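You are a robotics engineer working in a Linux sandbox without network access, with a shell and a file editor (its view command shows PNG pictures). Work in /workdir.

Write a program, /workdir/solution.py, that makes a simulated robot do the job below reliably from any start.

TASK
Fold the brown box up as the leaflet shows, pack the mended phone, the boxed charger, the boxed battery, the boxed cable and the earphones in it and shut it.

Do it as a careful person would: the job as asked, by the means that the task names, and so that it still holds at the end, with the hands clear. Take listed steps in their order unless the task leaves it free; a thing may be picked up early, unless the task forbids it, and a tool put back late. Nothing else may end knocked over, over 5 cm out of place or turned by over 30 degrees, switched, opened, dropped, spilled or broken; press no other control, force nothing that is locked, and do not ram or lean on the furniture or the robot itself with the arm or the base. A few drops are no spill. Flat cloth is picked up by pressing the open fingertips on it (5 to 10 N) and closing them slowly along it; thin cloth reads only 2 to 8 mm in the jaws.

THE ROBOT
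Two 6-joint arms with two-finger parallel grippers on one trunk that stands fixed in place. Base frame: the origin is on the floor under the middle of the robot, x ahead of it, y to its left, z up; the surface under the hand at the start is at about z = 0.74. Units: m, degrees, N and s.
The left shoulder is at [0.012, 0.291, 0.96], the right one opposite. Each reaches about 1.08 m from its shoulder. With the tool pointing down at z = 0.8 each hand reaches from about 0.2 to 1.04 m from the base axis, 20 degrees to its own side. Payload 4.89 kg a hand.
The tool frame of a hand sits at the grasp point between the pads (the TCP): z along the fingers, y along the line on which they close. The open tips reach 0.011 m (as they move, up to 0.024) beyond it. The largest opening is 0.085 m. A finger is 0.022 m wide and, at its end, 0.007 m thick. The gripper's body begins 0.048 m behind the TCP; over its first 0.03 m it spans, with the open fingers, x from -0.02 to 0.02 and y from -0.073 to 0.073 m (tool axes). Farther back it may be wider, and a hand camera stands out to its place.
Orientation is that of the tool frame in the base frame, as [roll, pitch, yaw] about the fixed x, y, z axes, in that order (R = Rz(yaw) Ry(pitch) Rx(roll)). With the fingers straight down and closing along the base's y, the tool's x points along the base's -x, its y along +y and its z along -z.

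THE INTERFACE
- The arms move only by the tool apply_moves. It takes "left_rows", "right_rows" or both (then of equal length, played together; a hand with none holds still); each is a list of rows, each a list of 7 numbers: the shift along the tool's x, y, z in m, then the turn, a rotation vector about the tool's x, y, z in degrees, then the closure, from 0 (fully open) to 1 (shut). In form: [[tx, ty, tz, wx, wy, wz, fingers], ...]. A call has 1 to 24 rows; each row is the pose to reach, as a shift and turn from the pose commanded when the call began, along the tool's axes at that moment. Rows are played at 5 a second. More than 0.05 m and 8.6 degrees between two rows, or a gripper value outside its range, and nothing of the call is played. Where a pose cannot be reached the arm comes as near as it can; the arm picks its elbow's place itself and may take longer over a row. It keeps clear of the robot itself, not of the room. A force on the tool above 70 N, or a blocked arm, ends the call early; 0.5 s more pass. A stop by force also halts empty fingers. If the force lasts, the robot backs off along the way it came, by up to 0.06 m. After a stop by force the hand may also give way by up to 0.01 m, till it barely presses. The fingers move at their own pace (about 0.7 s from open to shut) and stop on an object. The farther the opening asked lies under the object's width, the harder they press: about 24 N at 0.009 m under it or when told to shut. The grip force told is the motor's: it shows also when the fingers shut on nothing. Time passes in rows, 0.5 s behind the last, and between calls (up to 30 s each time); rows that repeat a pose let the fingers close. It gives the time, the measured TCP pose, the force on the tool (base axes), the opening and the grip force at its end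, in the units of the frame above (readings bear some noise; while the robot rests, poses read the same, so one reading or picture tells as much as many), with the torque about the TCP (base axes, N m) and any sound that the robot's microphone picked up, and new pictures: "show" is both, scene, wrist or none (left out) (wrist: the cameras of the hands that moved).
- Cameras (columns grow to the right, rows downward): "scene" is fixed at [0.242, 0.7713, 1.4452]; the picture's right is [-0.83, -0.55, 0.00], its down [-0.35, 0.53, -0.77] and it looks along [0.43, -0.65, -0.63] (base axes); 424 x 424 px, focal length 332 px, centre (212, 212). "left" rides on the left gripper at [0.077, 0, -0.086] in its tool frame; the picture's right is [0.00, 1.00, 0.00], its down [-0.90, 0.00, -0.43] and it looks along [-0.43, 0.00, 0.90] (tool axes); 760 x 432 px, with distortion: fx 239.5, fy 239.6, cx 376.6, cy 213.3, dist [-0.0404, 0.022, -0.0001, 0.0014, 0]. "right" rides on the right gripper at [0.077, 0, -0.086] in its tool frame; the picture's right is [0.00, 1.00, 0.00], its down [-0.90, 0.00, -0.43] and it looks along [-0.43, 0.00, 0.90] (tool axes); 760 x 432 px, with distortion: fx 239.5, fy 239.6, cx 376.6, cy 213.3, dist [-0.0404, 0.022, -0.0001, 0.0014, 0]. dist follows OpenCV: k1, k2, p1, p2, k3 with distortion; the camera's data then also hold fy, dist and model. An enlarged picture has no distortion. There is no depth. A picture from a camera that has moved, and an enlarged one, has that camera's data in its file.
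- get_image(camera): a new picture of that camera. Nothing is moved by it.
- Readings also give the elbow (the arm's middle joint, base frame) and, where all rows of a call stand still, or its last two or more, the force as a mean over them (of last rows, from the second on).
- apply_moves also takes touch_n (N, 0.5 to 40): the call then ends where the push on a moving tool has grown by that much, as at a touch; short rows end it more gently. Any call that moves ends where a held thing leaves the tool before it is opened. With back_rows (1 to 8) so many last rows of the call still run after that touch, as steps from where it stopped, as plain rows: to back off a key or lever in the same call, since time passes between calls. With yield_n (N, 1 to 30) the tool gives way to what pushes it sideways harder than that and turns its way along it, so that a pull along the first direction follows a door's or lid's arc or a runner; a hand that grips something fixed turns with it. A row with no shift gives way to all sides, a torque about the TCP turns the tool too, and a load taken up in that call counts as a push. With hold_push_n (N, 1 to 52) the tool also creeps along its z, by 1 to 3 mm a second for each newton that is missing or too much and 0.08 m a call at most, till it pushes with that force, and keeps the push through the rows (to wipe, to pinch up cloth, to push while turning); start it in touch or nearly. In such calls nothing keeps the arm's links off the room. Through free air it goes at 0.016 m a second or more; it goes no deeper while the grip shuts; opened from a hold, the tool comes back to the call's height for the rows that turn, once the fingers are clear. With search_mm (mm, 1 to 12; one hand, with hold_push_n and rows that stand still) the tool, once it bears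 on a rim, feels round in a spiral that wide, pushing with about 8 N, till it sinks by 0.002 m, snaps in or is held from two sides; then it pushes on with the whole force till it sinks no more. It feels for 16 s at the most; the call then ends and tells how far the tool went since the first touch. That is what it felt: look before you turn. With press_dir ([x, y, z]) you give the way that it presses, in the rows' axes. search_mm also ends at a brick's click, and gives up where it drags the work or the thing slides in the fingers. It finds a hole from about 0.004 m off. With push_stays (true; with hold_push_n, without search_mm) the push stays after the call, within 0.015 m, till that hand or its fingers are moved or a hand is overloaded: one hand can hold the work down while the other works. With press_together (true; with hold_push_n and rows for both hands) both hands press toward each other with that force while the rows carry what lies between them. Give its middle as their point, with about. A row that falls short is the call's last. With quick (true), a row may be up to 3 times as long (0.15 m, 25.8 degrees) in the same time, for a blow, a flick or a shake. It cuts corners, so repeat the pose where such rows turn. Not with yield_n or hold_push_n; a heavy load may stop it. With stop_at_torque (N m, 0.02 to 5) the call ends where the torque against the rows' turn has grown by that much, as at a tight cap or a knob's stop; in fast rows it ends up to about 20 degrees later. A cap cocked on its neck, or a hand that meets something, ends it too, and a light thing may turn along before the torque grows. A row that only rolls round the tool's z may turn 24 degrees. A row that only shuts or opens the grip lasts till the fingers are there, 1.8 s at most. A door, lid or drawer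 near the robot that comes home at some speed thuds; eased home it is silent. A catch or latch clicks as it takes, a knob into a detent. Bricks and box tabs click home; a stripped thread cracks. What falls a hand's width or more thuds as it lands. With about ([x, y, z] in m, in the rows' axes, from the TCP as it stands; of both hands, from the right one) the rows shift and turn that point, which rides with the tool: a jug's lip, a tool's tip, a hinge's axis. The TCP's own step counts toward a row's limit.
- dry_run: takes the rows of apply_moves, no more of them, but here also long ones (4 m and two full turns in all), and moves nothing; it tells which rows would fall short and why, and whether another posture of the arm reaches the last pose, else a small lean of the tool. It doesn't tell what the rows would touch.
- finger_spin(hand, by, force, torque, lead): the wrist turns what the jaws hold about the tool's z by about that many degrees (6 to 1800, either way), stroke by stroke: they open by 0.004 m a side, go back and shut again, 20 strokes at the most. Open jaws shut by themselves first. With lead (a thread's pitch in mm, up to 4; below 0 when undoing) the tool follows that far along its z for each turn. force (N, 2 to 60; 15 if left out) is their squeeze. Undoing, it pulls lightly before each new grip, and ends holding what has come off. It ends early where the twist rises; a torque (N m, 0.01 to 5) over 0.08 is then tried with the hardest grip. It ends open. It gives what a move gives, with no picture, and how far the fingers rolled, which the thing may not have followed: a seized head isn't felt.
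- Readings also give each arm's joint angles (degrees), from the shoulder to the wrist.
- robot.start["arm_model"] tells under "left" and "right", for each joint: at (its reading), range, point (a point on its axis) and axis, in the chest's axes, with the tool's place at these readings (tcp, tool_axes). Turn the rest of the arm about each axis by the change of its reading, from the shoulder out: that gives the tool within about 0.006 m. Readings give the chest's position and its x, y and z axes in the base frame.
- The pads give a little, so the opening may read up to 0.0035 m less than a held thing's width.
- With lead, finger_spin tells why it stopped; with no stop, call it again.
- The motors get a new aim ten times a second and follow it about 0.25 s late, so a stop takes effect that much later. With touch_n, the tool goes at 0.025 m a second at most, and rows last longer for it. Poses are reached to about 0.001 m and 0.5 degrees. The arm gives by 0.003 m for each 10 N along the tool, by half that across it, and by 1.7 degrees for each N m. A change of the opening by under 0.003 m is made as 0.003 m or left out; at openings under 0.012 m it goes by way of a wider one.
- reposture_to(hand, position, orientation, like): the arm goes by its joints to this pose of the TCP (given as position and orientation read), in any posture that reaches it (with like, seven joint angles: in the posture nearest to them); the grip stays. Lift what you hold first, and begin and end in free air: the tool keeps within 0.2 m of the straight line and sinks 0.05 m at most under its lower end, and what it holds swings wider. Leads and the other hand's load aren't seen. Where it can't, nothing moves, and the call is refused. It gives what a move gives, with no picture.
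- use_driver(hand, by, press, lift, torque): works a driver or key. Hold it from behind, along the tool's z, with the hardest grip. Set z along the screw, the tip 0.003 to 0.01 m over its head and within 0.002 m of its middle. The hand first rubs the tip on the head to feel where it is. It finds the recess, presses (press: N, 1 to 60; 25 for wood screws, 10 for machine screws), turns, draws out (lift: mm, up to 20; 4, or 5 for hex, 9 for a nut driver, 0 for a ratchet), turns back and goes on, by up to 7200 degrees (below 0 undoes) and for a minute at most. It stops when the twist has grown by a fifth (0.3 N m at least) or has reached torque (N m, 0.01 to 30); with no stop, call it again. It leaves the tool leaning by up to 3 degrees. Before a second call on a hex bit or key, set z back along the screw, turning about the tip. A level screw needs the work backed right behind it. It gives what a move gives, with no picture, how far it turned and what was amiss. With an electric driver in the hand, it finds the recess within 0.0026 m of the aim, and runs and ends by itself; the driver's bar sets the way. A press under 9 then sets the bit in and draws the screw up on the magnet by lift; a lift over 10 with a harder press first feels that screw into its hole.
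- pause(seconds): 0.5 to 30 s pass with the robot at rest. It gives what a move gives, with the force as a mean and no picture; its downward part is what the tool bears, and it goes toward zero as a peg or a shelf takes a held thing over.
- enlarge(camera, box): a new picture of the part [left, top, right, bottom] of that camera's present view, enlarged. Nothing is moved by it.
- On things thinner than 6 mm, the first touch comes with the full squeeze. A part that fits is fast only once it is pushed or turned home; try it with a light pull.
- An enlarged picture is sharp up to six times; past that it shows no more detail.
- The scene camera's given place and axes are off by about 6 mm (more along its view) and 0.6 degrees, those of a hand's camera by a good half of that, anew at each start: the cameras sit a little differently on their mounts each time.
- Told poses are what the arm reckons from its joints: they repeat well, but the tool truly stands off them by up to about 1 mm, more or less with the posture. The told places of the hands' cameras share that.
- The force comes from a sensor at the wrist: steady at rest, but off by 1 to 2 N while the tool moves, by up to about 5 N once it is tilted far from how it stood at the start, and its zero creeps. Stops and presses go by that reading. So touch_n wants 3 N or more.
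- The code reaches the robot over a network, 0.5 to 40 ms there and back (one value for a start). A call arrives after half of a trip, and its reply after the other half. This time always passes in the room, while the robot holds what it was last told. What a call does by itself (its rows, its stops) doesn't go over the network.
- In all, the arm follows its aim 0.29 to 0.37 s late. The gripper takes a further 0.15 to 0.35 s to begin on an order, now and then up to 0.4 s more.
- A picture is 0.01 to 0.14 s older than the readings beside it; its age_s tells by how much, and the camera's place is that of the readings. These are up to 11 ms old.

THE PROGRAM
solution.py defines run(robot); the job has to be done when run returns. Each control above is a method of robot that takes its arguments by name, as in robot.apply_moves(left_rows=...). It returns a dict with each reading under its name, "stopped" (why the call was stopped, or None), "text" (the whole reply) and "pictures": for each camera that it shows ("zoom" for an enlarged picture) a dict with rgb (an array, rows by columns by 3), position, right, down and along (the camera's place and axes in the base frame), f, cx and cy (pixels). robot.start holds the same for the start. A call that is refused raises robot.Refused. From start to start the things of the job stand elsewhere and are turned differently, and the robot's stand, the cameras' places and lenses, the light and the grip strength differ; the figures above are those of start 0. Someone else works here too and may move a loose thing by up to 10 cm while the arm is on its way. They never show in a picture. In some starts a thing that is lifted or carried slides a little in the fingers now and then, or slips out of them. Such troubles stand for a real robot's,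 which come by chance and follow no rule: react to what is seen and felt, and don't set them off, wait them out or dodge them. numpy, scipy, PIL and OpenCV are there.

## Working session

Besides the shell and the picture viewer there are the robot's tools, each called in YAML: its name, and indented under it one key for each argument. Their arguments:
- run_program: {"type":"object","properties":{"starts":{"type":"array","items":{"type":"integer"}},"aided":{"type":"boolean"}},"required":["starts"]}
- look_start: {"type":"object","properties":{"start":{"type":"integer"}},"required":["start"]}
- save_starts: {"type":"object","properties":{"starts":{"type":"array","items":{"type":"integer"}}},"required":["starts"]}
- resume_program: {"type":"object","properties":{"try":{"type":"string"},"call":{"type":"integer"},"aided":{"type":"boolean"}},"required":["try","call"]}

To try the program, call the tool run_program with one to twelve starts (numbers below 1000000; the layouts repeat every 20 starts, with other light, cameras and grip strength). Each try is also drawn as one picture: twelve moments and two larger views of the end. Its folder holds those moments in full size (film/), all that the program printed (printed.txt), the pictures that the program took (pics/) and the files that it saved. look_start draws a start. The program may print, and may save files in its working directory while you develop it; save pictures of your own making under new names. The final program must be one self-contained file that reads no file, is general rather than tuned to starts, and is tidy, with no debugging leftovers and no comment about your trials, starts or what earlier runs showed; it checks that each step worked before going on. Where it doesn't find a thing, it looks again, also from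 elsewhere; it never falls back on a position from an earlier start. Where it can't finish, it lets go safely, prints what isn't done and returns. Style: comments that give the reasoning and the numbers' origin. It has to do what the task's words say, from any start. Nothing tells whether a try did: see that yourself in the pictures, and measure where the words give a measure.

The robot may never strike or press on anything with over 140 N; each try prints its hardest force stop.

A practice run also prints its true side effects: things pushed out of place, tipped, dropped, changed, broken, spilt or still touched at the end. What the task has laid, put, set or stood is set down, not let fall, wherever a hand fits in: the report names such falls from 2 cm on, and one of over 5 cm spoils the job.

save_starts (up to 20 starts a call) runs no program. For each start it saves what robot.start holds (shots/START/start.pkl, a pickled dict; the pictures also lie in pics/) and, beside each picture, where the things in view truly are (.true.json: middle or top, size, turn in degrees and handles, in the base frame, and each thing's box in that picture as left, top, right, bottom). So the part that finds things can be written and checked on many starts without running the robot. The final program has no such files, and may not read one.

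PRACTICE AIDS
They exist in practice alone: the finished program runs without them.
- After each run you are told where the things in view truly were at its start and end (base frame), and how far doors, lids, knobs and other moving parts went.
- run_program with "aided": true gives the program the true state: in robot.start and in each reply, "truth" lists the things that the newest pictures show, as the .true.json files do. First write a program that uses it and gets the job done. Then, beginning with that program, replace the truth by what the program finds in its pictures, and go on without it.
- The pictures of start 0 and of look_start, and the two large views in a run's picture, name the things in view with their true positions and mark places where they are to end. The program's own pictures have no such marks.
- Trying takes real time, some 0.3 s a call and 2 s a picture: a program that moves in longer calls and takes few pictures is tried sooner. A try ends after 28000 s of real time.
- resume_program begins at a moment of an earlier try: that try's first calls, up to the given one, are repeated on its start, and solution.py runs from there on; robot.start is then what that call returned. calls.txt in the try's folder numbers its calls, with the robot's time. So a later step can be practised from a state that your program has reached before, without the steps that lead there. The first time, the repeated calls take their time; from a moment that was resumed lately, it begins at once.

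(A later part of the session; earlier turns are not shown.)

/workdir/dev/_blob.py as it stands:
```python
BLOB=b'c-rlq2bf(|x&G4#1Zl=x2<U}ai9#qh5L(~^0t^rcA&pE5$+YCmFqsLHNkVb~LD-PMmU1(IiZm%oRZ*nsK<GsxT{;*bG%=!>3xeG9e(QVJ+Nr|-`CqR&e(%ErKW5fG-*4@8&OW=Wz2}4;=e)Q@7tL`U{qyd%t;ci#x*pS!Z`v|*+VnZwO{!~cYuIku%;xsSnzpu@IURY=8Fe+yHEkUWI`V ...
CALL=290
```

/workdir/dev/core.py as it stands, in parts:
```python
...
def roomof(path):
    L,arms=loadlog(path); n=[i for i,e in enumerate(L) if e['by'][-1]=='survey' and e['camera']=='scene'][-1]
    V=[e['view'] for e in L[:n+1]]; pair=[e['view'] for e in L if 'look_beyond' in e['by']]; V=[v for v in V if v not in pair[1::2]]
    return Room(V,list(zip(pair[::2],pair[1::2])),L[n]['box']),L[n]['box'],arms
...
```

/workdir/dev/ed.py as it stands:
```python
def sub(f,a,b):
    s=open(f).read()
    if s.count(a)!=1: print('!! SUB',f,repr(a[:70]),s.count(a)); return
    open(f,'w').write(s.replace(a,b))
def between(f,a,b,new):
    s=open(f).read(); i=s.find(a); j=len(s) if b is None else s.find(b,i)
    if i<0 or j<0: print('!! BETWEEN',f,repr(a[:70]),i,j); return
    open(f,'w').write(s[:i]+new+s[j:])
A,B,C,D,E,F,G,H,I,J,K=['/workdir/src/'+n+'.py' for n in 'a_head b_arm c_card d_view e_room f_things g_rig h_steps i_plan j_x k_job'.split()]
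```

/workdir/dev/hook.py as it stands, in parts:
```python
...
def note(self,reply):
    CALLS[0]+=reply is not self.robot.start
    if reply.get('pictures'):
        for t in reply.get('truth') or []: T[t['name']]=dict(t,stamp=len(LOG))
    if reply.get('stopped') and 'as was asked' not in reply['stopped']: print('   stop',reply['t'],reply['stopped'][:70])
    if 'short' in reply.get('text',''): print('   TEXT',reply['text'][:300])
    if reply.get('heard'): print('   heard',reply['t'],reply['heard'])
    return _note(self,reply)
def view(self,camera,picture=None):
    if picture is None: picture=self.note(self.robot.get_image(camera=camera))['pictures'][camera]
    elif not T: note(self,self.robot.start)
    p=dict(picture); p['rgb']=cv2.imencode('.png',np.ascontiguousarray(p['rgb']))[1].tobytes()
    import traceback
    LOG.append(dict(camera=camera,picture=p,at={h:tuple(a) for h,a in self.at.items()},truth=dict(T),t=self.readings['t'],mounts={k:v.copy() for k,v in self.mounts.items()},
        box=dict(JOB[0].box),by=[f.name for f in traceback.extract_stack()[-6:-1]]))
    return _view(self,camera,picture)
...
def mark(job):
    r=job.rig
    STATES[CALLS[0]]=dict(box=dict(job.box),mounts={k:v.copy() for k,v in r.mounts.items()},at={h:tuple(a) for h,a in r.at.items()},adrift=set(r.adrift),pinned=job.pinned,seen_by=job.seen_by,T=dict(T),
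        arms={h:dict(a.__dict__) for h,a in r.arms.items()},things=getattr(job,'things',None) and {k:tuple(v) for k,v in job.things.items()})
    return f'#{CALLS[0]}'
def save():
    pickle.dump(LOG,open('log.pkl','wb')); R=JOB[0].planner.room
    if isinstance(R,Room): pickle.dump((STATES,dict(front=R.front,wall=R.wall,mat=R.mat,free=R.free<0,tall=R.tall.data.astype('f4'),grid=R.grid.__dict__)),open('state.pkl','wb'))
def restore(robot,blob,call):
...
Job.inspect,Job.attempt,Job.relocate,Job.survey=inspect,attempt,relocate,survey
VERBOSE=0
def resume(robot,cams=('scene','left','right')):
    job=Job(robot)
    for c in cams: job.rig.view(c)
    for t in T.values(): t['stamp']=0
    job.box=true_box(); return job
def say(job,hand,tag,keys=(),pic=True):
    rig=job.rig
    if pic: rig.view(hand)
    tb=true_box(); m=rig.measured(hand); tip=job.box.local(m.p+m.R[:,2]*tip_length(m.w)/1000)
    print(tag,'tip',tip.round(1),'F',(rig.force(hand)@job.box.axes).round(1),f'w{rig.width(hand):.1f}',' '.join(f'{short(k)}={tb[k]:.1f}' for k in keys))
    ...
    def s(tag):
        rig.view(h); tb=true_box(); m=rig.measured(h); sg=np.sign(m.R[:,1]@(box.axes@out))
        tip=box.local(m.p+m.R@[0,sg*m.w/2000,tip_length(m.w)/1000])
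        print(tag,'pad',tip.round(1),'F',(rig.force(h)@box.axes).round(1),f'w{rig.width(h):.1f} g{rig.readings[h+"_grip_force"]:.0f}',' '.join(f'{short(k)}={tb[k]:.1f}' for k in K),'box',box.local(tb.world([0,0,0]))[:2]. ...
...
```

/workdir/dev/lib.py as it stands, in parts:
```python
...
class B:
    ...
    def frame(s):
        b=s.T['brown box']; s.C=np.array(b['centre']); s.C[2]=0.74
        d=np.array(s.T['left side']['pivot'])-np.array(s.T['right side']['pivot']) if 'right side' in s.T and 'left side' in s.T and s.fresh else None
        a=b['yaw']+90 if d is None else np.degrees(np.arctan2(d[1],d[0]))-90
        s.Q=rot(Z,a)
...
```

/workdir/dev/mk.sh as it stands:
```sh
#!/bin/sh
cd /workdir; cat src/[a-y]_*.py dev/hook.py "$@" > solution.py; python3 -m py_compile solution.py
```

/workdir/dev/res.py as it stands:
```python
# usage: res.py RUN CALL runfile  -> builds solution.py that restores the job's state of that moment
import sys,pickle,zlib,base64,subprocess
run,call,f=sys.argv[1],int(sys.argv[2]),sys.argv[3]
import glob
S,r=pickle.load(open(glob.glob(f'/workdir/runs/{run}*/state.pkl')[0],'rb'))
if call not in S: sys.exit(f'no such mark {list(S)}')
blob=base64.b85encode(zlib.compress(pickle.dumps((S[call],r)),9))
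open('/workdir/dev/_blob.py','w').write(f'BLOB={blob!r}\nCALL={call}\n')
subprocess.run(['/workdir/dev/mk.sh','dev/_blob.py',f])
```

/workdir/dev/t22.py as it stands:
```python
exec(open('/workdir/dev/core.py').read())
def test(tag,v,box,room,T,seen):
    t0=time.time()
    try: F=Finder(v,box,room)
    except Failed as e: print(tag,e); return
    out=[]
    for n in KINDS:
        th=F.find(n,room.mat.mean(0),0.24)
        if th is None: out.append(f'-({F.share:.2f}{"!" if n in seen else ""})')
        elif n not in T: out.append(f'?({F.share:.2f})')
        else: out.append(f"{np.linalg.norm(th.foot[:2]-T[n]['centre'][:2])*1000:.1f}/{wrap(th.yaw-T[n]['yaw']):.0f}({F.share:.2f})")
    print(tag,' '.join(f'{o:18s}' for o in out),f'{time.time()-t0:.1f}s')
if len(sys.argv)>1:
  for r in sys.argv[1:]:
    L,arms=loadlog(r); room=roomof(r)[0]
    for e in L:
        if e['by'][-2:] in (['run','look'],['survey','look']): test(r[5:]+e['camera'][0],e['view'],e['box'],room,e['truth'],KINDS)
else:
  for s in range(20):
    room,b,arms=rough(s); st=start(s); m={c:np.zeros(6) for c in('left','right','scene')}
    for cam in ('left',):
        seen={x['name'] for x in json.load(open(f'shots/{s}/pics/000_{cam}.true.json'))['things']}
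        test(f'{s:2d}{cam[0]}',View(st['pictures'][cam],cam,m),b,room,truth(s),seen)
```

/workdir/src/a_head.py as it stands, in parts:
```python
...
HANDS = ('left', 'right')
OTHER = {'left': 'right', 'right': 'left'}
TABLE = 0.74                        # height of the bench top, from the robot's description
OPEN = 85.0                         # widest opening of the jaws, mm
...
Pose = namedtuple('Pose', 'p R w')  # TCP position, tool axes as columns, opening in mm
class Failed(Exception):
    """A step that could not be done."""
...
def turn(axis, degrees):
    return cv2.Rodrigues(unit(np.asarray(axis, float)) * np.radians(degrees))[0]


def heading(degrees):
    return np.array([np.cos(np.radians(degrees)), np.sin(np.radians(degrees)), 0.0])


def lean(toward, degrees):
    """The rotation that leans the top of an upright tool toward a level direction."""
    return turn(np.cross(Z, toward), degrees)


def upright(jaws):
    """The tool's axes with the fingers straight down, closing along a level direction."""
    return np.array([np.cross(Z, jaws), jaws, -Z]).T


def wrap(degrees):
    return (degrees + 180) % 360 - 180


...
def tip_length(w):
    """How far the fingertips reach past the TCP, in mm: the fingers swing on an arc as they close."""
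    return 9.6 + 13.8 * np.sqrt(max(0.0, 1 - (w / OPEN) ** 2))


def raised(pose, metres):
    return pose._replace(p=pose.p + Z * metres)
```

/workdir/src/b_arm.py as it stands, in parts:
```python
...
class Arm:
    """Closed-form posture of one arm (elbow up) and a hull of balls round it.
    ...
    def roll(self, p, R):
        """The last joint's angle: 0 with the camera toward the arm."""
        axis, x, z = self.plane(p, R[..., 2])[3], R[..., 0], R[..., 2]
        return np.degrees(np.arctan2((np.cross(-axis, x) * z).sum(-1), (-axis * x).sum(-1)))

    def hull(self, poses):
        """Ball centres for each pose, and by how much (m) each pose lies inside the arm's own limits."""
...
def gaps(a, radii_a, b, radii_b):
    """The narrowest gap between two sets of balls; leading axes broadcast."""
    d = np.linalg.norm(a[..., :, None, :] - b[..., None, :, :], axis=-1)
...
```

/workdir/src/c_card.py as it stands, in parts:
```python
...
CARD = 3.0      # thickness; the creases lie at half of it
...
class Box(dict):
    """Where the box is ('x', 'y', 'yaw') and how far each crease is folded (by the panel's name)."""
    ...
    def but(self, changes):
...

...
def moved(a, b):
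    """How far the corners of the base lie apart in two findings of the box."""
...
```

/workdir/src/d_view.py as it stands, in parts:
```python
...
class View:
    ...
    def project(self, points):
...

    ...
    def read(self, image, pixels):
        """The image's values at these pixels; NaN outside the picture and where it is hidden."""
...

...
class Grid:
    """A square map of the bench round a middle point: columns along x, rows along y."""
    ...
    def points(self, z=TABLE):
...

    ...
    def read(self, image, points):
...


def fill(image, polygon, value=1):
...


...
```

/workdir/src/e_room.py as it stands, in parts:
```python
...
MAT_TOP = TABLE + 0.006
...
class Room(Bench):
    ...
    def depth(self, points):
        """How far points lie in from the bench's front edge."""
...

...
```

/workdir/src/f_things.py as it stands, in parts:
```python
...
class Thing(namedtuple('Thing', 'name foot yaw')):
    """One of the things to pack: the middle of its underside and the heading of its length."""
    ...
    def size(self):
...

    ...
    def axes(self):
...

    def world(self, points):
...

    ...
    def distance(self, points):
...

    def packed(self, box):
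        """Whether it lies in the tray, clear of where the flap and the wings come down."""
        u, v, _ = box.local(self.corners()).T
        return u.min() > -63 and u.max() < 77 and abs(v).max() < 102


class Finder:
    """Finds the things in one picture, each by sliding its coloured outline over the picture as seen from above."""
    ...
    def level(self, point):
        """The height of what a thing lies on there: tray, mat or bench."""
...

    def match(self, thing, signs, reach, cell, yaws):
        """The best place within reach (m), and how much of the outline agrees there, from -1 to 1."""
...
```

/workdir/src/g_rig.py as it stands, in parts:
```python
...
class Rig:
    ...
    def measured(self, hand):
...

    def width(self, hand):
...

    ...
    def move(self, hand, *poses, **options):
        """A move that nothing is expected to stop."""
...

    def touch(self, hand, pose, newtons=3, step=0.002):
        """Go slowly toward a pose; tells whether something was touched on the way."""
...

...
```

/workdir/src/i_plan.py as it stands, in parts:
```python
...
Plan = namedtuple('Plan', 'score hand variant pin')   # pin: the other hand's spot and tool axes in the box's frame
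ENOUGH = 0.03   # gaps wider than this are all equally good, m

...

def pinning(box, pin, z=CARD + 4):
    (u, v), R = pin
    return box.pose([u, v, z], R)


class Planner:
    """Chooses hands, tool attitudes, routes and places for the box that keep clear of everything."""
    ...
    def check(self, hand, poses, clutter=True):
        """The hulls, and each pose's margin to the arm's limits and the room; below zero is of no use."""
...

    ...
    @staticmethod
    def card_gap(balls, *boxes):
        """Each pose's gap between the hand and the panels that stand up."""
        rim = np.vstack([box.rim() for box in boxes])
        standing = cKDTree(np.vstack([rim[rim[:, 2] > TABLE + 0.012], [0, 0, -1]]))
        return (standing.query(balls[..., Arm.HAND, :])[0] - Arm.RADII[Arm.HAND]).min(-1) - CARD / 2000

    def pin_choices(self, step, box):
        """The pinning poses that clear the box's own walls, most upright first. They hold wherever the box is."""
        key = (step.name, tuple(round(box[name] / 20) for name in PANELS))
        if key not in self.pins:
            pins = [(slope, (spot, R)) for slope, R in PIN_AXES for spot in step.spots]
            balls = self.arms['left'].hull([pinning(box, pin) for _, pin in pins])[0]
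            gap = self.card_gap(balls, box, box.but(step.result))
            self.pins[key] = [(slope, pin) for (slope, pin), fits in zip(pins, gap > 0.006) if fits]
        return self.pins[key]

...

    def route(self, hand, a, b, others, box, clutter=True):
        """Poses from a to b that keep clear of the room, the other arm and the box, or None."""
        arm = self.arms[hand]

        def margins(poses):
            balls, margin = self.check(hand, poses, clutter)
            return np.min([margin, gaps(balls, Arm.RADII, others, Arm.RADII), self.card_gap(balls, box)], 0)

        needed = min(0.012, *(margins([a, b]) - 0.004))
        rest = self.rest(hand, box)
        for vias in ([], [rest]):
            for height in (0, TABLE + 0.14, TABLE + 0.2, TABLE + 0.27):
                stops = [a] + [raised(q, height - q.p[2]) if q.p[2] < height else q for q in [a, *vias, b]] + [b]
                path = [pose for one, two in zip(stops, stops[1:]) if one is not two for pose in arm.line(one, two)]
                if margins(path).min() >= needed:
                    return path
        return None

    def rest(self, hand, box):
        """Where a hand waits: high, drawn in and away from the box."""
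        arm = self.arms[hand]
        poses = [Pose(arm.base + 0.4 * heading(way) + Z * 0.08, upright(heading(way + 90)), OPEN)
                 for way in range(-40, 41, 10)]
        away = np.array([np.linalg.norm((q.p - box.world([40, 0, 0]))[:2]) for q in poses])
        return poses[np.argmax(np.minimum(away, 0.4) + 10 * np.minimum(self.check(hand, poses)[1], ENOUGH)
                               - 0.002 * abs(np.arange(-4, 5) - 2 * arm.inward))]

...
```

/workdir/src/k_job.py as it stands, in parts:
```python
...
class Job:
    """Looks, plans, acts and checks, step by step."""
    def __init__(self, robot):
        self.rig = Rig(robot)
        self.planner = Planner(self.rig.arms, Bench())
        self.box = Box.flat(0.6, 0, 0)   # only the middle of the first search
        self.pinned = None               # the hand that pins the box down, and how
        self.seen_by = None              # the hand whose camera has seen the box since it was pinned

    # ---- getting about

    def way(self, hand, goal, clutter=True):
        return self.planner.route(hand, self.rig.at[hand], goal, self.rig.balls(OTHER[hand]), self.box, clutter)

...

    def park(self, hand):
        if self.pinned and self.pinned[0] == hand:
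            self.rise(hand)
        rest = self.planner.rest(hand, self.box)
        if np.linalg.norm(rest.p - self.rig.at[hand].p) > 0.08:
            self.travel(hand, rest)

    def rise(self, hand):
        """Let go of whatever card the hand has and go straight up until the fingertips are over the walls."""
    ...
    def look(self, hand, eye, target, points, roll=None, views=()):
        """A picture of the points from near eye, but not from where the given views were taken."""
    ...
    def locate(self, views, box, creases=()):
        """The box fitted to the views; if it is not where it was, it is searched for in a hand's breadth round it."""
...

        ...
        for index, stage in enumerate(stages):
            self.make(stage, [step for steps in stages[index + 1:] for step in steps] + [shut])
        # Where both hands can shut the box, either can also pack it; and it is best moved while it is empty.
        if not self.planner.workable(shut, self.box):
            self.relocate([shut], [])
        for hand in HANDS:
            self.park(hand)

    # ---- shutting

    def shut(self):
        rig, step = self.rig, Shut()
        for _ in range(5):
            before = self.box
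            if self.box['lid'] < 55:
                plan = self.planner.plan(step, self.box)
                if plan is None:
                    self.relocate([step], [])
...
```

```bash
cd /workdir; python3 - <<'E'
exec(open('dev/ed.py').read())
between(F,"# Colours are measured","class Thing(",'''# Colours are measured against the bare bench: log(red / green), log(blue / green), and the least and the most of
# log(brightness), which runs from shade to full light.
BENCH, ON_MAT = (0, 0, -0.7, 0.1), (-0.02, 0.05, -1.6, -0.85)
BROWN, SHADED = (0.14, -0.2, -0.8, 0), (0.25, -0.4, -1.5, -0.4)
WHITE, DARK = (-0.02, 0.06, -0.1, 0.4), (0, 0.05, -1.7, -0.8)

# Size in mm, and the prints on top, each as its x and y spans (shares of the size) and its colour, painted in turn.
Kind = namedtuple('Kind', 'size flank prints')


def carton(size, colour, stripe):
    """A coloured carton with its name across the top and the brand in a stripe; lettering blurs to a mixed colour."""
    red, blue, dim, bright = colour
    mixed = (0.55 * red, 0.55 * blue, -0.85, -0.25) if stripe is DARK else (0.3 * red, 0.3 * blue, -0.3, 0.3)
    name = (0.85 * red, 0.85 * blue, dim - 0.4, bright + 0.1)
    return Kind(size, (red, blue, dim - 0.7, bright - 0.15), [
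        ((-0.5, 0.5), (-0.5, 0.5), colour), ((-0.42, 0.42), (-0.2, 0.05), name),
        ((-0.5, 0.5), (0.2, 0.5), stripe), ((-0.34, 0.34), (0.26, 0.43), mixed)])


KINDS = {   # in the task's order
    'mended phone': Kind((104, 43, 16), (-0.55, 0.63, -1.6, -0.5), [
        ((-0.5, 0.5), (-0.5, 0.5), (-0.55, 0.63, -1.0, -0.3)), ((0.05, 0.43), (-0.39, 0.39), (0, 0.05, -2, 0.5))]),
    'boxed charger': carton((56, 42, 24), (-0.06, -0.26, -0.25, 0.2), DARK),
    'boxed battery': carton((56, 40, 16), (0.38, -0.68, -0.55, -0.1), DARK),
    'boxed cable': carton((52, 38, 19), WHITE, DARK),
    'earphones': carton((44, 40, 19), (0.33, 0.55, -0.55, 0.0), WHITE),
}


''')
between(F,"        # What lies behind","    def level(",'''        # What lies behind a thing is known but for a few pixels, which helps with the white carton above all.
        self.ground = np.min([np.where(cv2.dilate(where.astype(np.uint8), np.ones((9, 9), np.uint8)), self.unlike(colour), 6)
                              for colour, where in ((BENCH, (card | mat) == 0), (ON_MAT, mat), (BROWN, card), (SHADED, card))], 0)

    def unlike(self, colour):
        """Per pixel its squared distance from a colour, in units of that colour's spread, up to 6."""
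        red, blue, light = self.reading
        hue = np.hypot(red - colour[0], blue - colour[1]) / (0.08 + 0.16 * np.hypot(*colour[:2]))
        return np.minimum(hue ** 2 + ((light - np.clip(light, *colour[2:])) / 0.15) ** 2, 6)

''')
between(F,"    def match(",None,'''    def match(self, thing, maps, reach, cell, yaws):
        """The best place within reach (m), and the mean gain and misfit of the pixels that the thing covers there."""
        kind, eye, top = KINDS[thing.name], self.view.place[0], thing.world(Z * thing.size)[2]
        half = thing.size[0] / 2000 + 0.025
        grid, stencil = Grid(thing.foot, reach + half, cell), Grid(thing.foot, half, cell)
        spots = grid.points(top)
        pixels = self.view.project(spots).astype(np.float32)
        on_bench = (self.room.depth(spots) > -0.02) & (spots @ self.room.wall[0] > self.room.wall[1])
        gains = [cv2.remap(gain, pixels, None, cv2.INTER_LINEAR) * on_bench for gain in maps]
        found = []
        for yaw in yaws:
            turned = thing._replace(yaw=yaw)
            corners = turned.corners()
            cells = stencil.cells(eye + (corners - eye) * (top - eye[2]) / (corners[:, 2:] - eye[2]))
            painted = np.zeros((stencil.size, stencil.size), np.uint8)
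            fill(painted, cv2.convexHull(cells.astype(np.float32))[:, 0])
            for k, ((x0, x1), (y0, y1), _) in enumerate(kind.prints):
                fill(painted, stencil.cells(turned.world(thing.size * [[x0, y0, 0], [x1, y0, 0], [x1, y1, 0], [x0, y1, 0]])), k + 2)
            score = sum(cv2.matchTemplate(gain, (painted == k + 1).astype(np.float32), cv2.TM_CCORR)
                        for k, gain in enumerate(gains))
            _, best, _, place = cv2.minMaxLoc(score)
            foot = np.array([*(grid.corner + cell * (np.array(place) + stencil.size // 2)), 0])
            found.append((best, best / (painted > 0).sum(), turned._replace(foot=foot + Z * self.level(foot))))
        return max(found, key=lambda entry: entry[0])[:0:-1]

    def find(self, name, near, reach):
        """The thing, if it shows within reach (m) of a point; else None."""
        kind = KINDS[name]
        maps = [(self.ground - self.unlike(colour)).astype(np.float32)
                for colour in [kind.flank] + [colour for *_, colour in kind.prints]]
        near = np.array([*near[:2], self.level(near)])
        thing, _ = self.match(Thing(name, near, 0), maps, reach, 0.002, range(0, 360, 10))
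        thing, _ = self.match(thing, maps, 0.016, 0.001, thing.yaw + np.r_[-8:9:4, 172:189:4])
        thing, gain = self.match(thing, maps, 0.003, 0.0005, thing.yaw + np.arange(-3, 3.1, 1))
        self.share = gain
        return thing if gain > 0.8 else None


''')
E
python3 dev/t22.py runs/061_start0 runs/056_start0; python3 dev/t22.py
```

```text
061_start0r 1.2/0(4.35)        1.2/-1(4.65)       1.4/1(4.45)        2.5/0(4.23)        1.4/-1(5.32)       1.5s
061_start0r 0.4/1(4.32)        0.5/0(4.33)        0.2/1(4.30)        1.9/0(4.05)        1.4/0(5.36)        1.5s
061_start0l 1.4/0(3.76)        0.2/-2(4.83)       2.9/1(4.09)        0.5/1(3.77)        1.4/1(5.03)        1.5s
056_start0r 1.4/0(4.34)        0.7/-1(4.64)       1.6/1(4.46)        2.1/0(4.20)        1.6/0(5.31)        1.5s
056_start0r 0.1/0(4.23)        0.5/0(4.34)        0.5/1(4.28)        2.0/1(3.97)        1.6/0(5.34)        1.5s
056_start0l 2.0/0(3.77)        1.1/-1(4.81)       3.0/1(4.05)        1.5/1(3.58)        2.0/-1(4.94)       1.5s
 0l 3.7/0(3.92)        5.0/-1(4.66)       0.3/1(4.12)        2.4/0(3.81)        2.4/1(4.99)        1.5s
 1l 2.6/-1(3.98)       6.7/-7(3.04)       -(0.72!)           149.9/157(0.84)    -(0.00!)           1.4s
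 2l 10.9/0(4.13)       8.0/-1(5.04)       12.3/-2(4.49)      9.5/-1(4.28)       11.5/-2(5.26)      1.4s
 3l 3.5/-1(4.11)       3.0/2(4.93)        3.5/-1(4.44)       6.0/0(3.91)        4.1/-2(5.31)       1.5s
 4l 400.1/150(1.44)    3.6/-1(3.86)       2.6/-1(4.36)       3.5/0(4.79)        2.6/-2(5.27)       1.6s
 5l 9.7/0(4.13)        10.9/0(4.43)       10.3/-1(3.65)      10.0/-3(3.22)      12.0/1(4.75)       1.6s
 6l 4.4/0(4.06)        4.9/0(4.75)        4.2/0(4.24)        4.6/1(2.41)        -(0.04!)           1.6s
 7l 4.1/-1(3.93)       -(0.44!)           4.8/-3(3.06)       273.8/-65(0.86)    11.0/60(1.62)      1.5s
 8l 10.6/0(4.30)       12.4/2(4.80)       11.6/0(4.36)       14.5/0(3.13)       11.9/0(4.99)       1.5s
 9l 9.0/1(4.18)        7.0/2(5.05)        9.6/2(4.53)        5.7/1(4.86)        8.0/3(5.10)        1.5s
10l 8.9/1(3.71)        5.8/1(4.65)        6.7/3(3.87)        3.7/1(3.86)        5.4/0(5.10)        1.5s
11l 3.5/-1(4.43)       4.1/0(4.63)        4.2/-3(3.94)       5.4/-1(3.28)       4.1/-1(4.92)       1.5s
12l 4.0/0(4.12)        3.1/1(4.84)        4.0/0(4.22)        3.5/1(4.07)        4.4/0(5.30)        1.5s
13l 9.0/0(3.80)        13.7/-1(4.78)      6.1/0(4.37)        11.3/3(2.25)       7.1/-1(5.25)       1.5s
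14l 5.4/0(4.21)        5.0/4(4.95)        7.4/-1(4.32)       8.9/1(4.30)        6.4/5(4.93)        1.5s
15l 2.7/0(4.05)        4.2/1(3.92)        3.6/1(3.92)        3.6/-2(1.99)       3.9/2(4.09)        1.5s
16l 20.0/-1(4.16)      16.7/1(5.22)       18.9/-1(4.62)      14.0/0(4.63)       14.7/1(5.14)       1.4s
17l 3.1/0(3.56)        3.4/0(3.86)        3.7/0(3.79)        4.6/0(2.12)        4.6/-2(2.54)       1.5s
18l 13.0/0(4.13)       11.5/-2(4.81)      10.7/0(4.20)       11.4/0(3.96)       7.7/0(5.14)        1.4s
19l 7.8/0(4.03)        8.8/0(4.73)        8.9/0(4.17)        9.3/-1(4.27)       11.3/-1(5.18)      1.5s
```

```bash
cd /workdir; python3 - <<'E'
exec(open('dev/ed.py').read())
sub(F,'''        self.share = gain
        return thing if gain > 0.8 else None
''','''        # A thing in full view gains 4 to 5 of the possible 6; the white carton less, if it lies on the pale bench.
        self.share = gain
        return thing if gain > (1.2 if name == 'boxed cable' else 1.8) else None
''')
sub(F,'''    def packed(self, box):
''','''    def sole(self):
        """Points all over the underside."""
        return self.world(self.size * list(itertools.product(np.linspace(-0.5, 0.5, 7), np.linspace(-0.5, 0.5, 4), [0])))

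    def gripped(self, hold, spare):
        """The hand round it with spare mm between the pads and it, their lowest corner 4 mm over the ground.

        hold: the axis that the jaws close along, which way round, and the tool's lean about that axis.
        """
        across, flip, slope = hold
        jaws = flip * self.axes[:, across]
        R, corner = lean(np.cross(Z, jaws), slope) @ upright(jaws), 11 * np.sin(np.radians(slope))
        tip = Z * (4 + abs(corner)) - np.cross(Z, jaws) * corner
        return Pose(self.foot + (tip - R[:, 2] * tip_length(self.size[across])) / 1000, R, self.size[across] + spare)

    def put(self, box, slot):
        u, v, spin = slot
        return self._replace(foot=box.world([u, v, CARD]), yaw=box['yaw'] + spin)

    def packed(self, box):
''')
sub(I,'''    def card_gap(balls, *boxes):
        """Each pose's gap between the hand and the panels that stand up."""
        rim = np.vstack([box.rim() for box in boxes])
        standing = cKDTree(np.vstack([rim[rim[:, 2] > TABLE + 0.012], [0, 0, -1]]))
        return (standing.query(balls[..., Arm.HAND, :])[0] - Arm.RADII[Arm.HAND]).min(-1) - CARD / 2000
''','''    def standing(points, *boxes):
        """How far each point is from the rims of the panels that stand up."""
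        rim = np.vstack([box.rim() for box in boxes])
        tree = cKDTree(np.vstack([rim[rim[:, 2] > TABLE + 0.012], [0, 0, -1]]))
        return np.minimum(tree.query(points, distance_upper_bound=0.15)[0], 0.15) - CARD / 2000

    def card_gap(self, balls, *boxes, part=slice(None)):
        return (self.standing(balls[..., part, :], *boxes) - Arm.RADII[part]).min(-1)
''')
sub(I,"gap = self.card_gap(balls, box, box.but(step.result))","gap = self.card_gap(balls, box, box.but(step.result), part=Arm.HAND)")
between(I,"    def route(self","    def rest(self",'''    def route(self, hand, a, b, others, box, load=None):
        """Poses from a to b that keep clear of the room, the other arm and the box, or None.

        load: points of a held thing, in the tool's frame. It is taken round the lid rather than high over it.
        """
        arm = self.arms[hand]

        def margins(poses):
            balls, margin = self.check(hand, poses)
            found = [margin, gaps(balls, Arm.RADII, others, Arm.RADII), self.card_gap(balls, box)]
            if load is not None:
                found.append(self.standing(np.array([q.p + load @ q.R.T for q in poses]), box).min(1))
            return np.min(found, 0)

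        needed = min(0.012, *(margins([a, b]) - 0.004))
        ways = [(vias, height) for vias in ([], [self.rest(hand, box)])
                for height in (0, TABLE + 0.14, TABLE + 0.2, TABLE + 0.27)]
        if load is not None:
            line = arm.line(a, b)
            half = line[len(line) // 2]
            ways[1:1] = [([half._replace(p=half.p + far * heading(way))], 0)
                         for far in (0.05, 0.1, 0.16) for way in range(0, 360, 45)]
        for vias, height in ways:
            stops = [a] + [raised(q, height - q.p[2]) if q.p[2] < height else q for q in [a, *vias, b]] + [b]
            path = [pose._replace(w=b.w) for one, two in zip(stops, stops[1:]) if one is not two
                    for pose in arm.line(one, two)]
            if margins(path).min() >= needed:
                return path
        return None

    def transfer(self, thing, things, box, waiting, held=None):
        """The best hand, hold and slot for packing a thing, or None.

        things: all the others; waiting: each arm's hull at rest; held: the hand and hold, if it is picked up already.
        """
        slots = [slot for slot in (PHONE_SLOTS if thing.size[0] > 100 else CARTON_SLOTS)
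                 if all(other.distance(thing.put(box, slot).sole()).min() > 0.004 for other in things)]

        def margins(hand, poses):
            """For coming straight down to each pose. The gaps round the fingers are small, and count threefold."""
            balls, margin = self.check(hand, [raised(pose, up) for pose in poses for up in (0, 0.013, 0.026, 0.04, CARRY)],
                                       clutter=False)
            near = [(other.distance(balls[:, Arm.HAND]) - Arm.RADII[Arm.HAND]).min(1) for other in things]
            margin = np.min([margin, gaps(balls, Arm.RADII, waiting[OTHER[hand]], Arm.RADII),
                             3 * np.min([self.card_gap(balls, box), *near], 0) - 0.004], 0)
            return np.minimum(margin.reshape(len(poses), -1).min(1), 0.02)

        options = [held] if held else [(hand, (across, flip, slope)) for hand in HANDS for across in (1, 0) for flip in (1, -1)
                                       for slope in (0, 15, -15, 30, -30, 42, -42) if thing.size[across] < 60]
        best = None
        for hand, hold in options:
            spare = max((20, 12), key=lambda spare: margins(hand, [thing.gripped(hold, spare)])[0] + 0.0005 * spare)
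            start = thing.gripped(hold, spare)
            taking = 0.02 if held else margins(hand, [start])[0]
            if taking <= 0 or not slots:
                continue
            ends = [thing.put(box, slot).gripped(hold, 10) for slot in slots]
            for slot, end, placing in zip(slots, ends, margins(hand, ends)):
                twist = abs(self.arms[hand].roll(*end[:2]) - self.arms[hand].roll(*start[:2]))
                score = (min(taking, placing) + 0.2 * (taking + placing) + 0.0005 * spare - 0.0002 * abs(hold[2])
                         + 0.004 * hold[0] - twist / 60000)
                if placing > 0 and (best is None or score > best.score):
                    best = Transfer(score, hand, hold, spare, slot)
        return best

''')
sub(I,"ENOUGH = 0.03 ","Transfer = namedtuple('Transfer', 'score hand hold spare slot')\nENOUGH = 0.03 ")
sub(I,'''\n\ndef pinning(''','''
# The phone lies down the middle of the tray and a carton in each corner, either way round, with room for the
# fingers between them. Slots are (u, v, turn); things are carried 2 cm over the walls.
PHONE_SLOTS = [(4, 0, spin) for spin in (0, 180)]
CARTON_SLOTS = [(u, v, spin) for u in (-28, 38) for v in (-64, 64) for spin in (0, 90, 180, 270)]
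CARRY = 0.066


def pinning(''')
between(K,"    def way(self","    def park(",'''    def way(self, hand, goal, load=None):
        return self.planner.route(hand, self.rig.at[hand], goal, self.rig.balls(OTHER[hand]), self.box, load)

    def travel(self, hand, goal, load=None):
        path = self.way(hand, goal, load)
        if path is None:
            raise Failed(f'there is no free way for the {hand} hand')
        self.rig.move(hand, *path, rest=1)

''')
sub(K,"since it was pinned\n","since it was pinned\n        self.things = {}                 # where each thing was last seen\n")
sub(K,'''    # ---- shutting
''','''    # ---- packing

    def spot(self, view, near, reach, names):
        """Note where these things lie if the view shows them near a point; returns the names of those that it does."""
        finder = Finder(view, self.box, self.planner.room)
        found = {name: finder.find(name, near, reach) for name in names}
        self.things.update({name: thing for name, thing in found.items() if thing})
        return [name for name in names if found[name]]

    def overlook(self, target, reach, height):
        """A picture of the bench round a point, by the hand that is nearer or else by the other."""
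        ring = np.array([target + reach * heading(way) for way in range(0, 360, 30)] + [target])
        for hand in sorted(HANDS, key=lambda hand: np.linalg.norm(self.rig.arms[hand].base - target)):
            try:
                self.park(OTHER[hand])
                return self.look(hand, target + Z * height, target, ring)
            except Failed as trouble:
                print(trouble)
        return self.rig.view('scene')

    def search(self, name):
        """Look for a thing, and note the others on the way: where it was, on the mat, in the tray, and all round."""
        mat, tray = self.planner.room.mat.mean(0), self.box.world([0, 0, 0])
        places = [self.things[name].foot] if name in self.things else []
        places += [mat, tray, (mat + tray) / 2] + [mat + 0.16 * heading(way) for way in (45, 225, 135, 315)]
        for place, height in zip(places, itertools.cycle((0.27, 0.32))):
            view = self.overlook(place, 0.13, height)
            box, share = self.locate([view], self.box) if np.linalg.norm(place - tray) < 0.1 else (None, 0)
            if share > 0.6:
                self.box = box
            if name in self.spot(view, place, 0.24, KINDS):
                return
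        raise Failed(f'the {name} was not found')

    def plan_transfer(self, name, held=None):
        waiting = {hand: self.rig.arms[hand].hull([self.planner.rest(hand, self.box)])[0][0] for hand in HANDS}
        others = [thing for thing in self.things.values() if thing.name != name]
        plan = self.planner.transfer(self.things[name], others, self.box, waiting, held)
        if plan is None:
            raise Failed('no hand has room for it')
        return plan

    def holds(self, name, plan):
        """The pads give, so a held thing reads up to 3.5 mm narrow; a carton gives a little more."""
        return -7 < self.rig.width(plan.hand) - self.things[name].size[plan.hold[0]] < 3

    def pick(self, name, plan):
        """Take a last look from just over the thing, since it may have been moved, then grip it and lift it."""
        rig, hand, seen = self.rig, plan.hand, self.things[name]
        self.park(OTHER[hand])
        self.travel(hand, raised(seen.gripped(plan.hold, plan.spare), CARRY))
        if not self.spot(rig.view(hand), seen.foot, 0.04, [name]):
            raise Failed('it is no longer where it was')
        thing = self.things[name]
        if np.linalg.norm(thing.corners() - seen.corners(), axis=1).max() > 0.015:
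            raise Failed('it lies differently from how it was seen')
        pose = thing.gripped(plan.hold, plan.spare)
        rig.move(hand, raised(pose, 0.045), step=0.015)
        if rig.touch(hand, raised(pose, 0.006), 4, 0.004) or rig.touch(hand, pose, 4) and rig.measured(hand).p[2] > pose.p[2] + 0.005:
            raise Failed('the fingers came down on something')
        # Cartons get the least squeeze that the jaws have; the phone is heavier and can take more.
        rig.grip(hand, thing.size[plan.hold[0]] - (9 if thing.size[0] > 100 else 5))
        if not self.holds(name, plan):
            raise Failed('the fingers did not close on it as they should')
        rig.move(hand, raised(rig.at[hand], 0.015), step=0.004, rest=2)
        rig.move(hand, raised(pose, CARRY)._replace(w=rig.at[hand].w), step=0.012)
        if not self.holds(name, plan):
            raise Failed('it slipped out')

    def set_down(self, hand, pose, allowed):
        """Lower the held thing until it touches, and let go if that is within allowed (m) over the pose."""
        rig = self.rig
        closed = pose._replace(w=rig.at[hand].w)
        touched = rig.touch(hand, raised(closed, 0.009), 3, 0.004) or rig.touch(hand, raised(closed, -0.009), 3)
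        high = rig.measured(hand).p[2] - pose.p[2]
        if touched and high < allowed:
            rig.grip(hand, pose.w)
        rig.move(hand, raised(rig.at[hand], CARRY - high), step=0.012, rest=1)
        return touched and high < allowed

    def place(self, name, plan):
        rig, hand, thing = self.rig, plan.hand, self.things[name]
        grip = thing.gripped(plan.hold, 0)
        load = (thing.sole() - grip.p) @ grip.R
        for allowed in (0.008, 0.008, 0.016, 0.016):
            self.travel(hand, raised(thing.put(self.box, plan.slot).gripped(plan.hold, 0), CARRY)._replace(w=rig.at[hand].w), load)
            if not self.holds(name, plan):
                raise Failed('it slipped out')
            # The box is loose as well, so the hand looks at it once more before it goes in.
            box, share = self.locate([rig.view(hand), rig.view('scene')], self.box)
            if share > 0.6 and moved(box, self.box) > 0.004:
                self.box = box
                plan = self.plan_transfer(name, (hand, plan.hold))
                continue
            goal = thing.put(self.box, plan.slot)
            if self.set_down(hand, goal.gripped(plan.hold, 10), allowed):
                self.things[name] = goal
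                return goal
        raise Failed('it would not go down into the tray')

    def put_back(self, name, plan):
        """After a failure: set the thing down where it came from if it is still held, and open the hand."""
        rig, hand = self.rig, plan.hand
        home = self.things[name].gripped(plan.hold, plan.spare)
        if self.holds(name, plan) and rig.at[hand].w < rig.width(hand):
            self.rise(hand)
            self.travel(hand, raised(home, CARRY)._replace(w=rig.at[hand].w))
            self.set_down(hand, home, CARRY)
        if rig.at[hand].p[2] < TABLE + 0.06:
            rig.grip(hand, min(max(rig.width(hand) + 8, rig.at[hand].w), OPEN))
        self.rise(hand)

    def bring(self, name):
        """Pack one thing. Whatever goes wrong, it is looked for again and taken from where it then lies."""
        for attempt in range(7):
            if attempt or name not in self.things:
                self.search(name)
            plan = None
            try:
                plan = self.plan_transfer(name)
                self.pick(name, plan)
                goal = self.place(name, plan)
                if self.spot(self.rig.view(plan.hand), goal.foot, 0.03, [name]) and self.things[name].packed(self.box):
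                    return
                self.search(name)
                if self.things[name].packed(self.box):
                    return
            except Failed as trouble:
                print(f'{name}: {trouble}')
                if plan:
                    self.put_back(name, plan)
        raise Failed(f'the {name} could not be packed')

    def unpacked(self):
        """The things that two pictures of the tray do not show lying well inside it."""
        tray, names = self.box.world([0, 0, 0]), list(KINDS)
        for aside in ([-30, 0, 0], [-50, 50, 0]):
            view = self.overlook(self.box.world(aside), 0.13, 0.3)
            box, share = self.locate([view], self.box)
            if share > 0.6:
                self.box = box
            seen = self.spot(view, tray, 0.14, names)
            names = [name for name in names if name not in seen or not self.things[name].packed(self.box)]
            if not names:
                break
        return names

    def pack(self):
        names = list(KINDS)
        for _ in range(3):
            for name in names:
                self.bring(name)
            names = self.unpacked()
            if not names:
                return
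        raise Failed('not in the box: ' + ', '.join(names))

    # ---- shutting
''')
sub('dev/hook.py',"VERBOSE=0\n","""VERBOSE=0
_pick,_place,_spot=Job.pick,Job.place,Job.spot
def pick(self,name,plan):
    print(f"{self.rig.readings['t']:.0f} {mark(self)} {name} {plan.hand} {plan.hold} {plan.spare} {plan.slot} score {plan.score*1000:.0f}"); _pick(self,name,plan)
    print(f"   w {self.rig.width(plan.hand):.1f} g {self.rig.readings[plan.hand+'_grip_force']:.0f}")
def spot(self,view,near,reach,names):
    seen=_spot(self,view,near,reach,names)
    print('   spot',' '.join(f"{n.split()[-1][:3]}:"+('-' if n not in seen else f"{1000*np.linalg.norm(self.things[n].foot[:2]-T[n]['centre'][:2]):.0f}/{wrap(self.things[n].yaw-T[n]['yaw']):.0f}" if n in T else 'y') for n in names)); return seen
Job.pick,Job.spot=pick,spot
""")
sub('dev/hook.py',"\n    if 'short' in reply.get('text',''): print('   TEXT',reply['text'][:300])","\n    for l in reply.get('text','').splitlines():\n        if 'short' in l and 'stopped' not in l: print('   TEXT',l[:200])")
E
cat > dev/x5.py <<'E'
def run(robot):
    job=restore(robot,BLOB,CALL)
    try:
        job.pack(); 
        for h in HANDS: job.park(h)
        print('shut',mark(job))
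    except Failed as e: print('FAILED',e)
    finally: save()
E
cat > dev/t23.py <<'E'
exec(open('/workdir/dev/core.py').read())
S,r=pickle.load(open('runs/061_start0/state.pkl','rb')); room,_,arms=roomof('runs/061_start0'); s=S[282]; box=Box(s['box']); T=s['T']
P=Planner(arms,room); things={n:Thing(n,np.array([*T[n]['centre'][:2],MAT_TOP]),T[n]['yaw']) for n in KINDS}
waiting={h:arms[h].hull([P.rest(h,box)])[0][0] for h in HANDS}
for n in KINDS:
    t0=time.time(); th=things[n]; p=P.transfer(th,[t for t in things.values() if t.name!=n],box,waiting); print(n,p,f'{time.time()-t0:.1f}s')
    g=th.gripped(p.hold,0); goal=th.put(box,p.slot); path=P.route(p.hand,raised(g,CARRY),raised(goal.gripped(p.hold,0),CARRY),waiting[OTHER[p.hand]],box,(th.sole()-g.p)@g.R); print(len(path),max(q.p[2] for q in path)); things[n]=goal
E
python3 dev/t23.py; python3 dev/res.py 061 282 dev/x5.py
```

```text
mended phone Transfer(score=np.float64(0.04146617430127828), hand='right', hold=(1, 1, 0), spare=20, slot=(4, 0, 180)) 0.1s
11 0.8372539142758383
boxed charger Transfer(score=np.float64(0.02165455983013597), hand='left', hold=(1, 1, -30), spare=20, slot=(38, -64, 90)) 0.4s
10 0.8399041150111979
boxed battery Transfer(score=np.float64(0.01970821213914223), hand='right', hold=(1, 1, 0), spare=20, slot=(38, 64, 180)) 0.5s
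10 0.8374764705882354
boxed cable Transfer(score=np.float64(0.02066289243546969), hand='right', hold=(1, 1, 0), spare=20, slot=(-28, 64, 180)) 0.4s
14 0.8377298772171369
earphones Transfer(score=np.float64(0.019188381813525973), hand='right', hold=(1, 1, 0), spare=20, slot=(-28, -64, 180)) 0.3s
12 0.8375264705882354
```

```bash
cd /workdir; cat dev/t9.py; nproc
```

```text
exec(open('/workdir/dev/core.py').read())
for a in sys.argv[1:]:
    R,box,arms=roomof(a) if '/' in a else rough(int(a)); P=Planner(arms,R); t=time.time(); out=[]; pinned=None
    stages=leaflet(); shut=Shut()
    for i,stage in enumerate(stages+[[shut]]):
        later=[s for ss in stages[i+1:] for s in ss]+([shut] if i<5 else [])
        def reloc(steps):
            global box,pinned
            t0=time.time(); f=P.relocation(box,steps+later,0.12) or P.relocation(box,steps,0.5)
            if f: out.append(f"MOVE[{f[1][0]} {np.round((f[0].world([68,0,0])-box.world([68,0,0]))[:2]*100).astype(int).tolist()} {f[0]['yaw']-box['yaw']:.0f} {time.time()-t0:.0f}s]"); box=f[0]; pinned=None
            else: out.append(f'NOMOVE {time.time()-t0:.0f}s')
        todo=list(stage); tries=0
        while todo:
            plan,step=max([(P.plan(s,box,pinned),s) for s in todo],key=lambda e:e[0].score if e[0] else -1); tries+=1
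            if tries>2: out.append('FAIL '+step.name); todo=[]; break
            if plan is None or (plan.score<0.004 and tries==1): reloc(todo); continue
            keep=pinned and plan.pin is pinned[1]
            out.append(f"{''.join(w[0] for w in step.name.split())}:{(plan.hand or 'b')[0]}{plan.score*1000:.0f}"+('' if plan.pin is None else '=' if keep else f"/{np.degrees(np.arccos(-plan.pin[1][2,2])):.0f}"))
            pinned=(OTHER[plan.hand],plan.pin) if plan.hand else None
            box=box.but(step.result); todo.remove(step); tries=0
    print(a,' '.join(out),f'{time.time()-t:.0f}s',flush=True)
2
```

```bash
cd /workdir; python3 - <<'E'
exec(open('dev/ed.py').read())
sub('dev/t9.py',"    print(a,' '.join(out)","    pickle.dump(dict(box),open(f'dev/cache/box{a.replace(\"/\",\"\")}.pkl','wb'))\n    print(a,' '.join(out)")
E
mkdir -p dev/cache; export OMP_NUM_THREADS=1 OPENBLAS_NUM_THREADS=1; (python3 dev/t9.py 0 1 2 3 4 5 6 8 9 10 > /tmp/a.txt 2>&1 &  python3 dev/t9.py 7 11 12 13 14 15 16 17 18 19 > /tmp/b.txt 2>&1; wait); cat /tmp/a.txt /tmp/b.txt
```

```text
0 ls:l30/25 rs:r27/25 re:r36= le:l30/25 fw:r28/25 iw:r36= lw:l30/25 rw:r15/25 MOVE[l [-2, -2] 0 1s] f:r15/25 bw:l28/25 l:b30 3s
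1 rs:l30/25 MOVE[l [0, 2] 0 5s] ls:l25/25 re:l32= MOVE[l [-2, -2] 10 8s] le:r11/25 fw:l12/25 iw:l20= rw:l30/25 f:l32= lw:l15/38 bw:r28/25 MOVE[l [0, 0] 10 0s] l:b26 16s
2 ls:l30/25 rs:r27/25 re:r36= le:l30/25 fw:r28/25 iw:r36= rw:r27/25 lw:l22/25 MOVE[l [-4, -4] -10 2s] f:r9/25 bw:l18/25 l:b30 4s
3 ls:l30/25 rs:r27/25 re:r36= le:l30/25 MOVE[l [6, 0] 0 1s] fw:r28/25 iw:r36= lw:l30/25 f:l34= rw:r29/25 bw:r30/25 l:b30 3s
4 ls:l30/25 rs:r27/25 re:r31= le:l30/25 fw:r28/25 iw:r36= lw:l29/25 rw:r29/25 f:r36= bw:r30/25 l:b30 3s
5 ls:l30/25 rs:r27/25 re:r36= le:l30/25 MOVE[l [2, -4] 0 1s] fw:r28/25 iw:r36= lw:l30/25 f:l30= rw:r27/25 bw:l28/25 l:b9 3s
6 ls:l30/25 rs:r27/25 le:l30/25 re:r11/25 MOVE[l [2, 0] 0 1s] fw:r28/25 iw:r36= lw:l30/25 rw:r29/25 f:r36= bw:l28/25 l:b30 3s
8 ls:l30/25 rs:r27/25 re:r36= le:l30/25 MOVE[l [6, 0] 0 1s] fw:r28/25 iw:r36= lw:l30/25 rw:r29/25 f:r36= bw:r30/25 l:b30 3s
9 ls:l30/25 rs:l26/25 le:l30/25 re:r30/25 fw:r36= iw:r34= lw:l30/25 rw:r29/25 f:r34= bw:l28/25 l:b30 2s
10 rs:l30/25 ls:l28/25 le:l38= re:r30/25 fw:r25/25 iw:r38= rw:l30/25 f:l32= lw:l30/25 bw:l28/25 MOVE[l [-2, 0] 40 4s] l:b11 7s
7 ls:l30/25 rs:l23/38 le:l30/25 MOVE[l [0, 0] 20 4s] re:l9/50 MOVE[l [6, 4] -10 4s] fw:l9/25 iw:l16= MOVE[l [-4, -4] 60 68s] rw:l9/38 lw:l19= f:l19= bw:l12/25 MOVE[l [-2, 0] 40 2s] l:b22 81s
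11 ls:l30/25 rs:r27/25 re:r36= le:l30/25 fw:r28/25 iw:r36= rw:r29/25 f:r12= MOVE[l [0, 2] 0 0s] lw:l11/25 bw:r30/25 l:b13 3s
12 ls:l30/25 rs:r26/25 re:r36= le:l30/25 MOVE[l [2, 2] 20 1s] fw:r28/25 iw:r36= lw:l30/25 f:l33= rw:r27/25 bw:l28/25 l:b20 3s
13 rs:l30/25 ls:l28/25 le:l30/25 re:r30/25 fw:r36= iw:r34= lw:l30/25 f:l34= rw:r26/25 bw:l28/25 MOVE[l [0, 0] -10 0s] l:b27 2s
14 ls:l30/25 rs:r25/25 re:r36= le:l30/25 MOVE[l [6, 0] 0 1s] fw:r28/25 iw:r36= lw:l30/25 f:l34= rw:r29/25 bw:l28/25 l:b30 3s
15 ls:l30/25 rs:r27/25 re:r36= le:l30/25 MOVE[l [4, 0] 0 1s] fw:r28/25 iw:r36= lw:l30/25 rw:r29/25 f:r28= bw:r30/25 l:b30 3s
16 ls:l30/25 rs:r27/25 re:r36= le:l30/25 fw:r28/25 iw:r36= lw:l28/25 rw:r16/25 MOVE[l [-6, -4] -10 3s] f:r8/25 bw:l24/25 l:b30 5s
17 ls:l30/25 rs:r27/25 re:r35= le:l30/25 MOVE[l [4, 0] 0 1s] fw:r28/25 iw:r36= lw:l30/25 f:r24/25 rw:r30= bw:l28/25 l:b30 3s
18 ls:l30/25 rs:r27/25 re:r36= le:l30/25 MOVE[l [6, 0] 0 3s] fw:r28/25 iw:r36= lw:l28/25 MOVE[l [-6, 0] 10 2s] rw:r27/25 f:l20/25 bw:l28/25 l:b16 7s
19 rs:r30/25 ls:l28/25 le:l38= re:r29/25 fw:r28/25 iw:r34= lw:l30/25 f:r29/25 rw:r19= MOVE[l [0, 2] 0 0s] bw:r18/25 l:b12 3s
```

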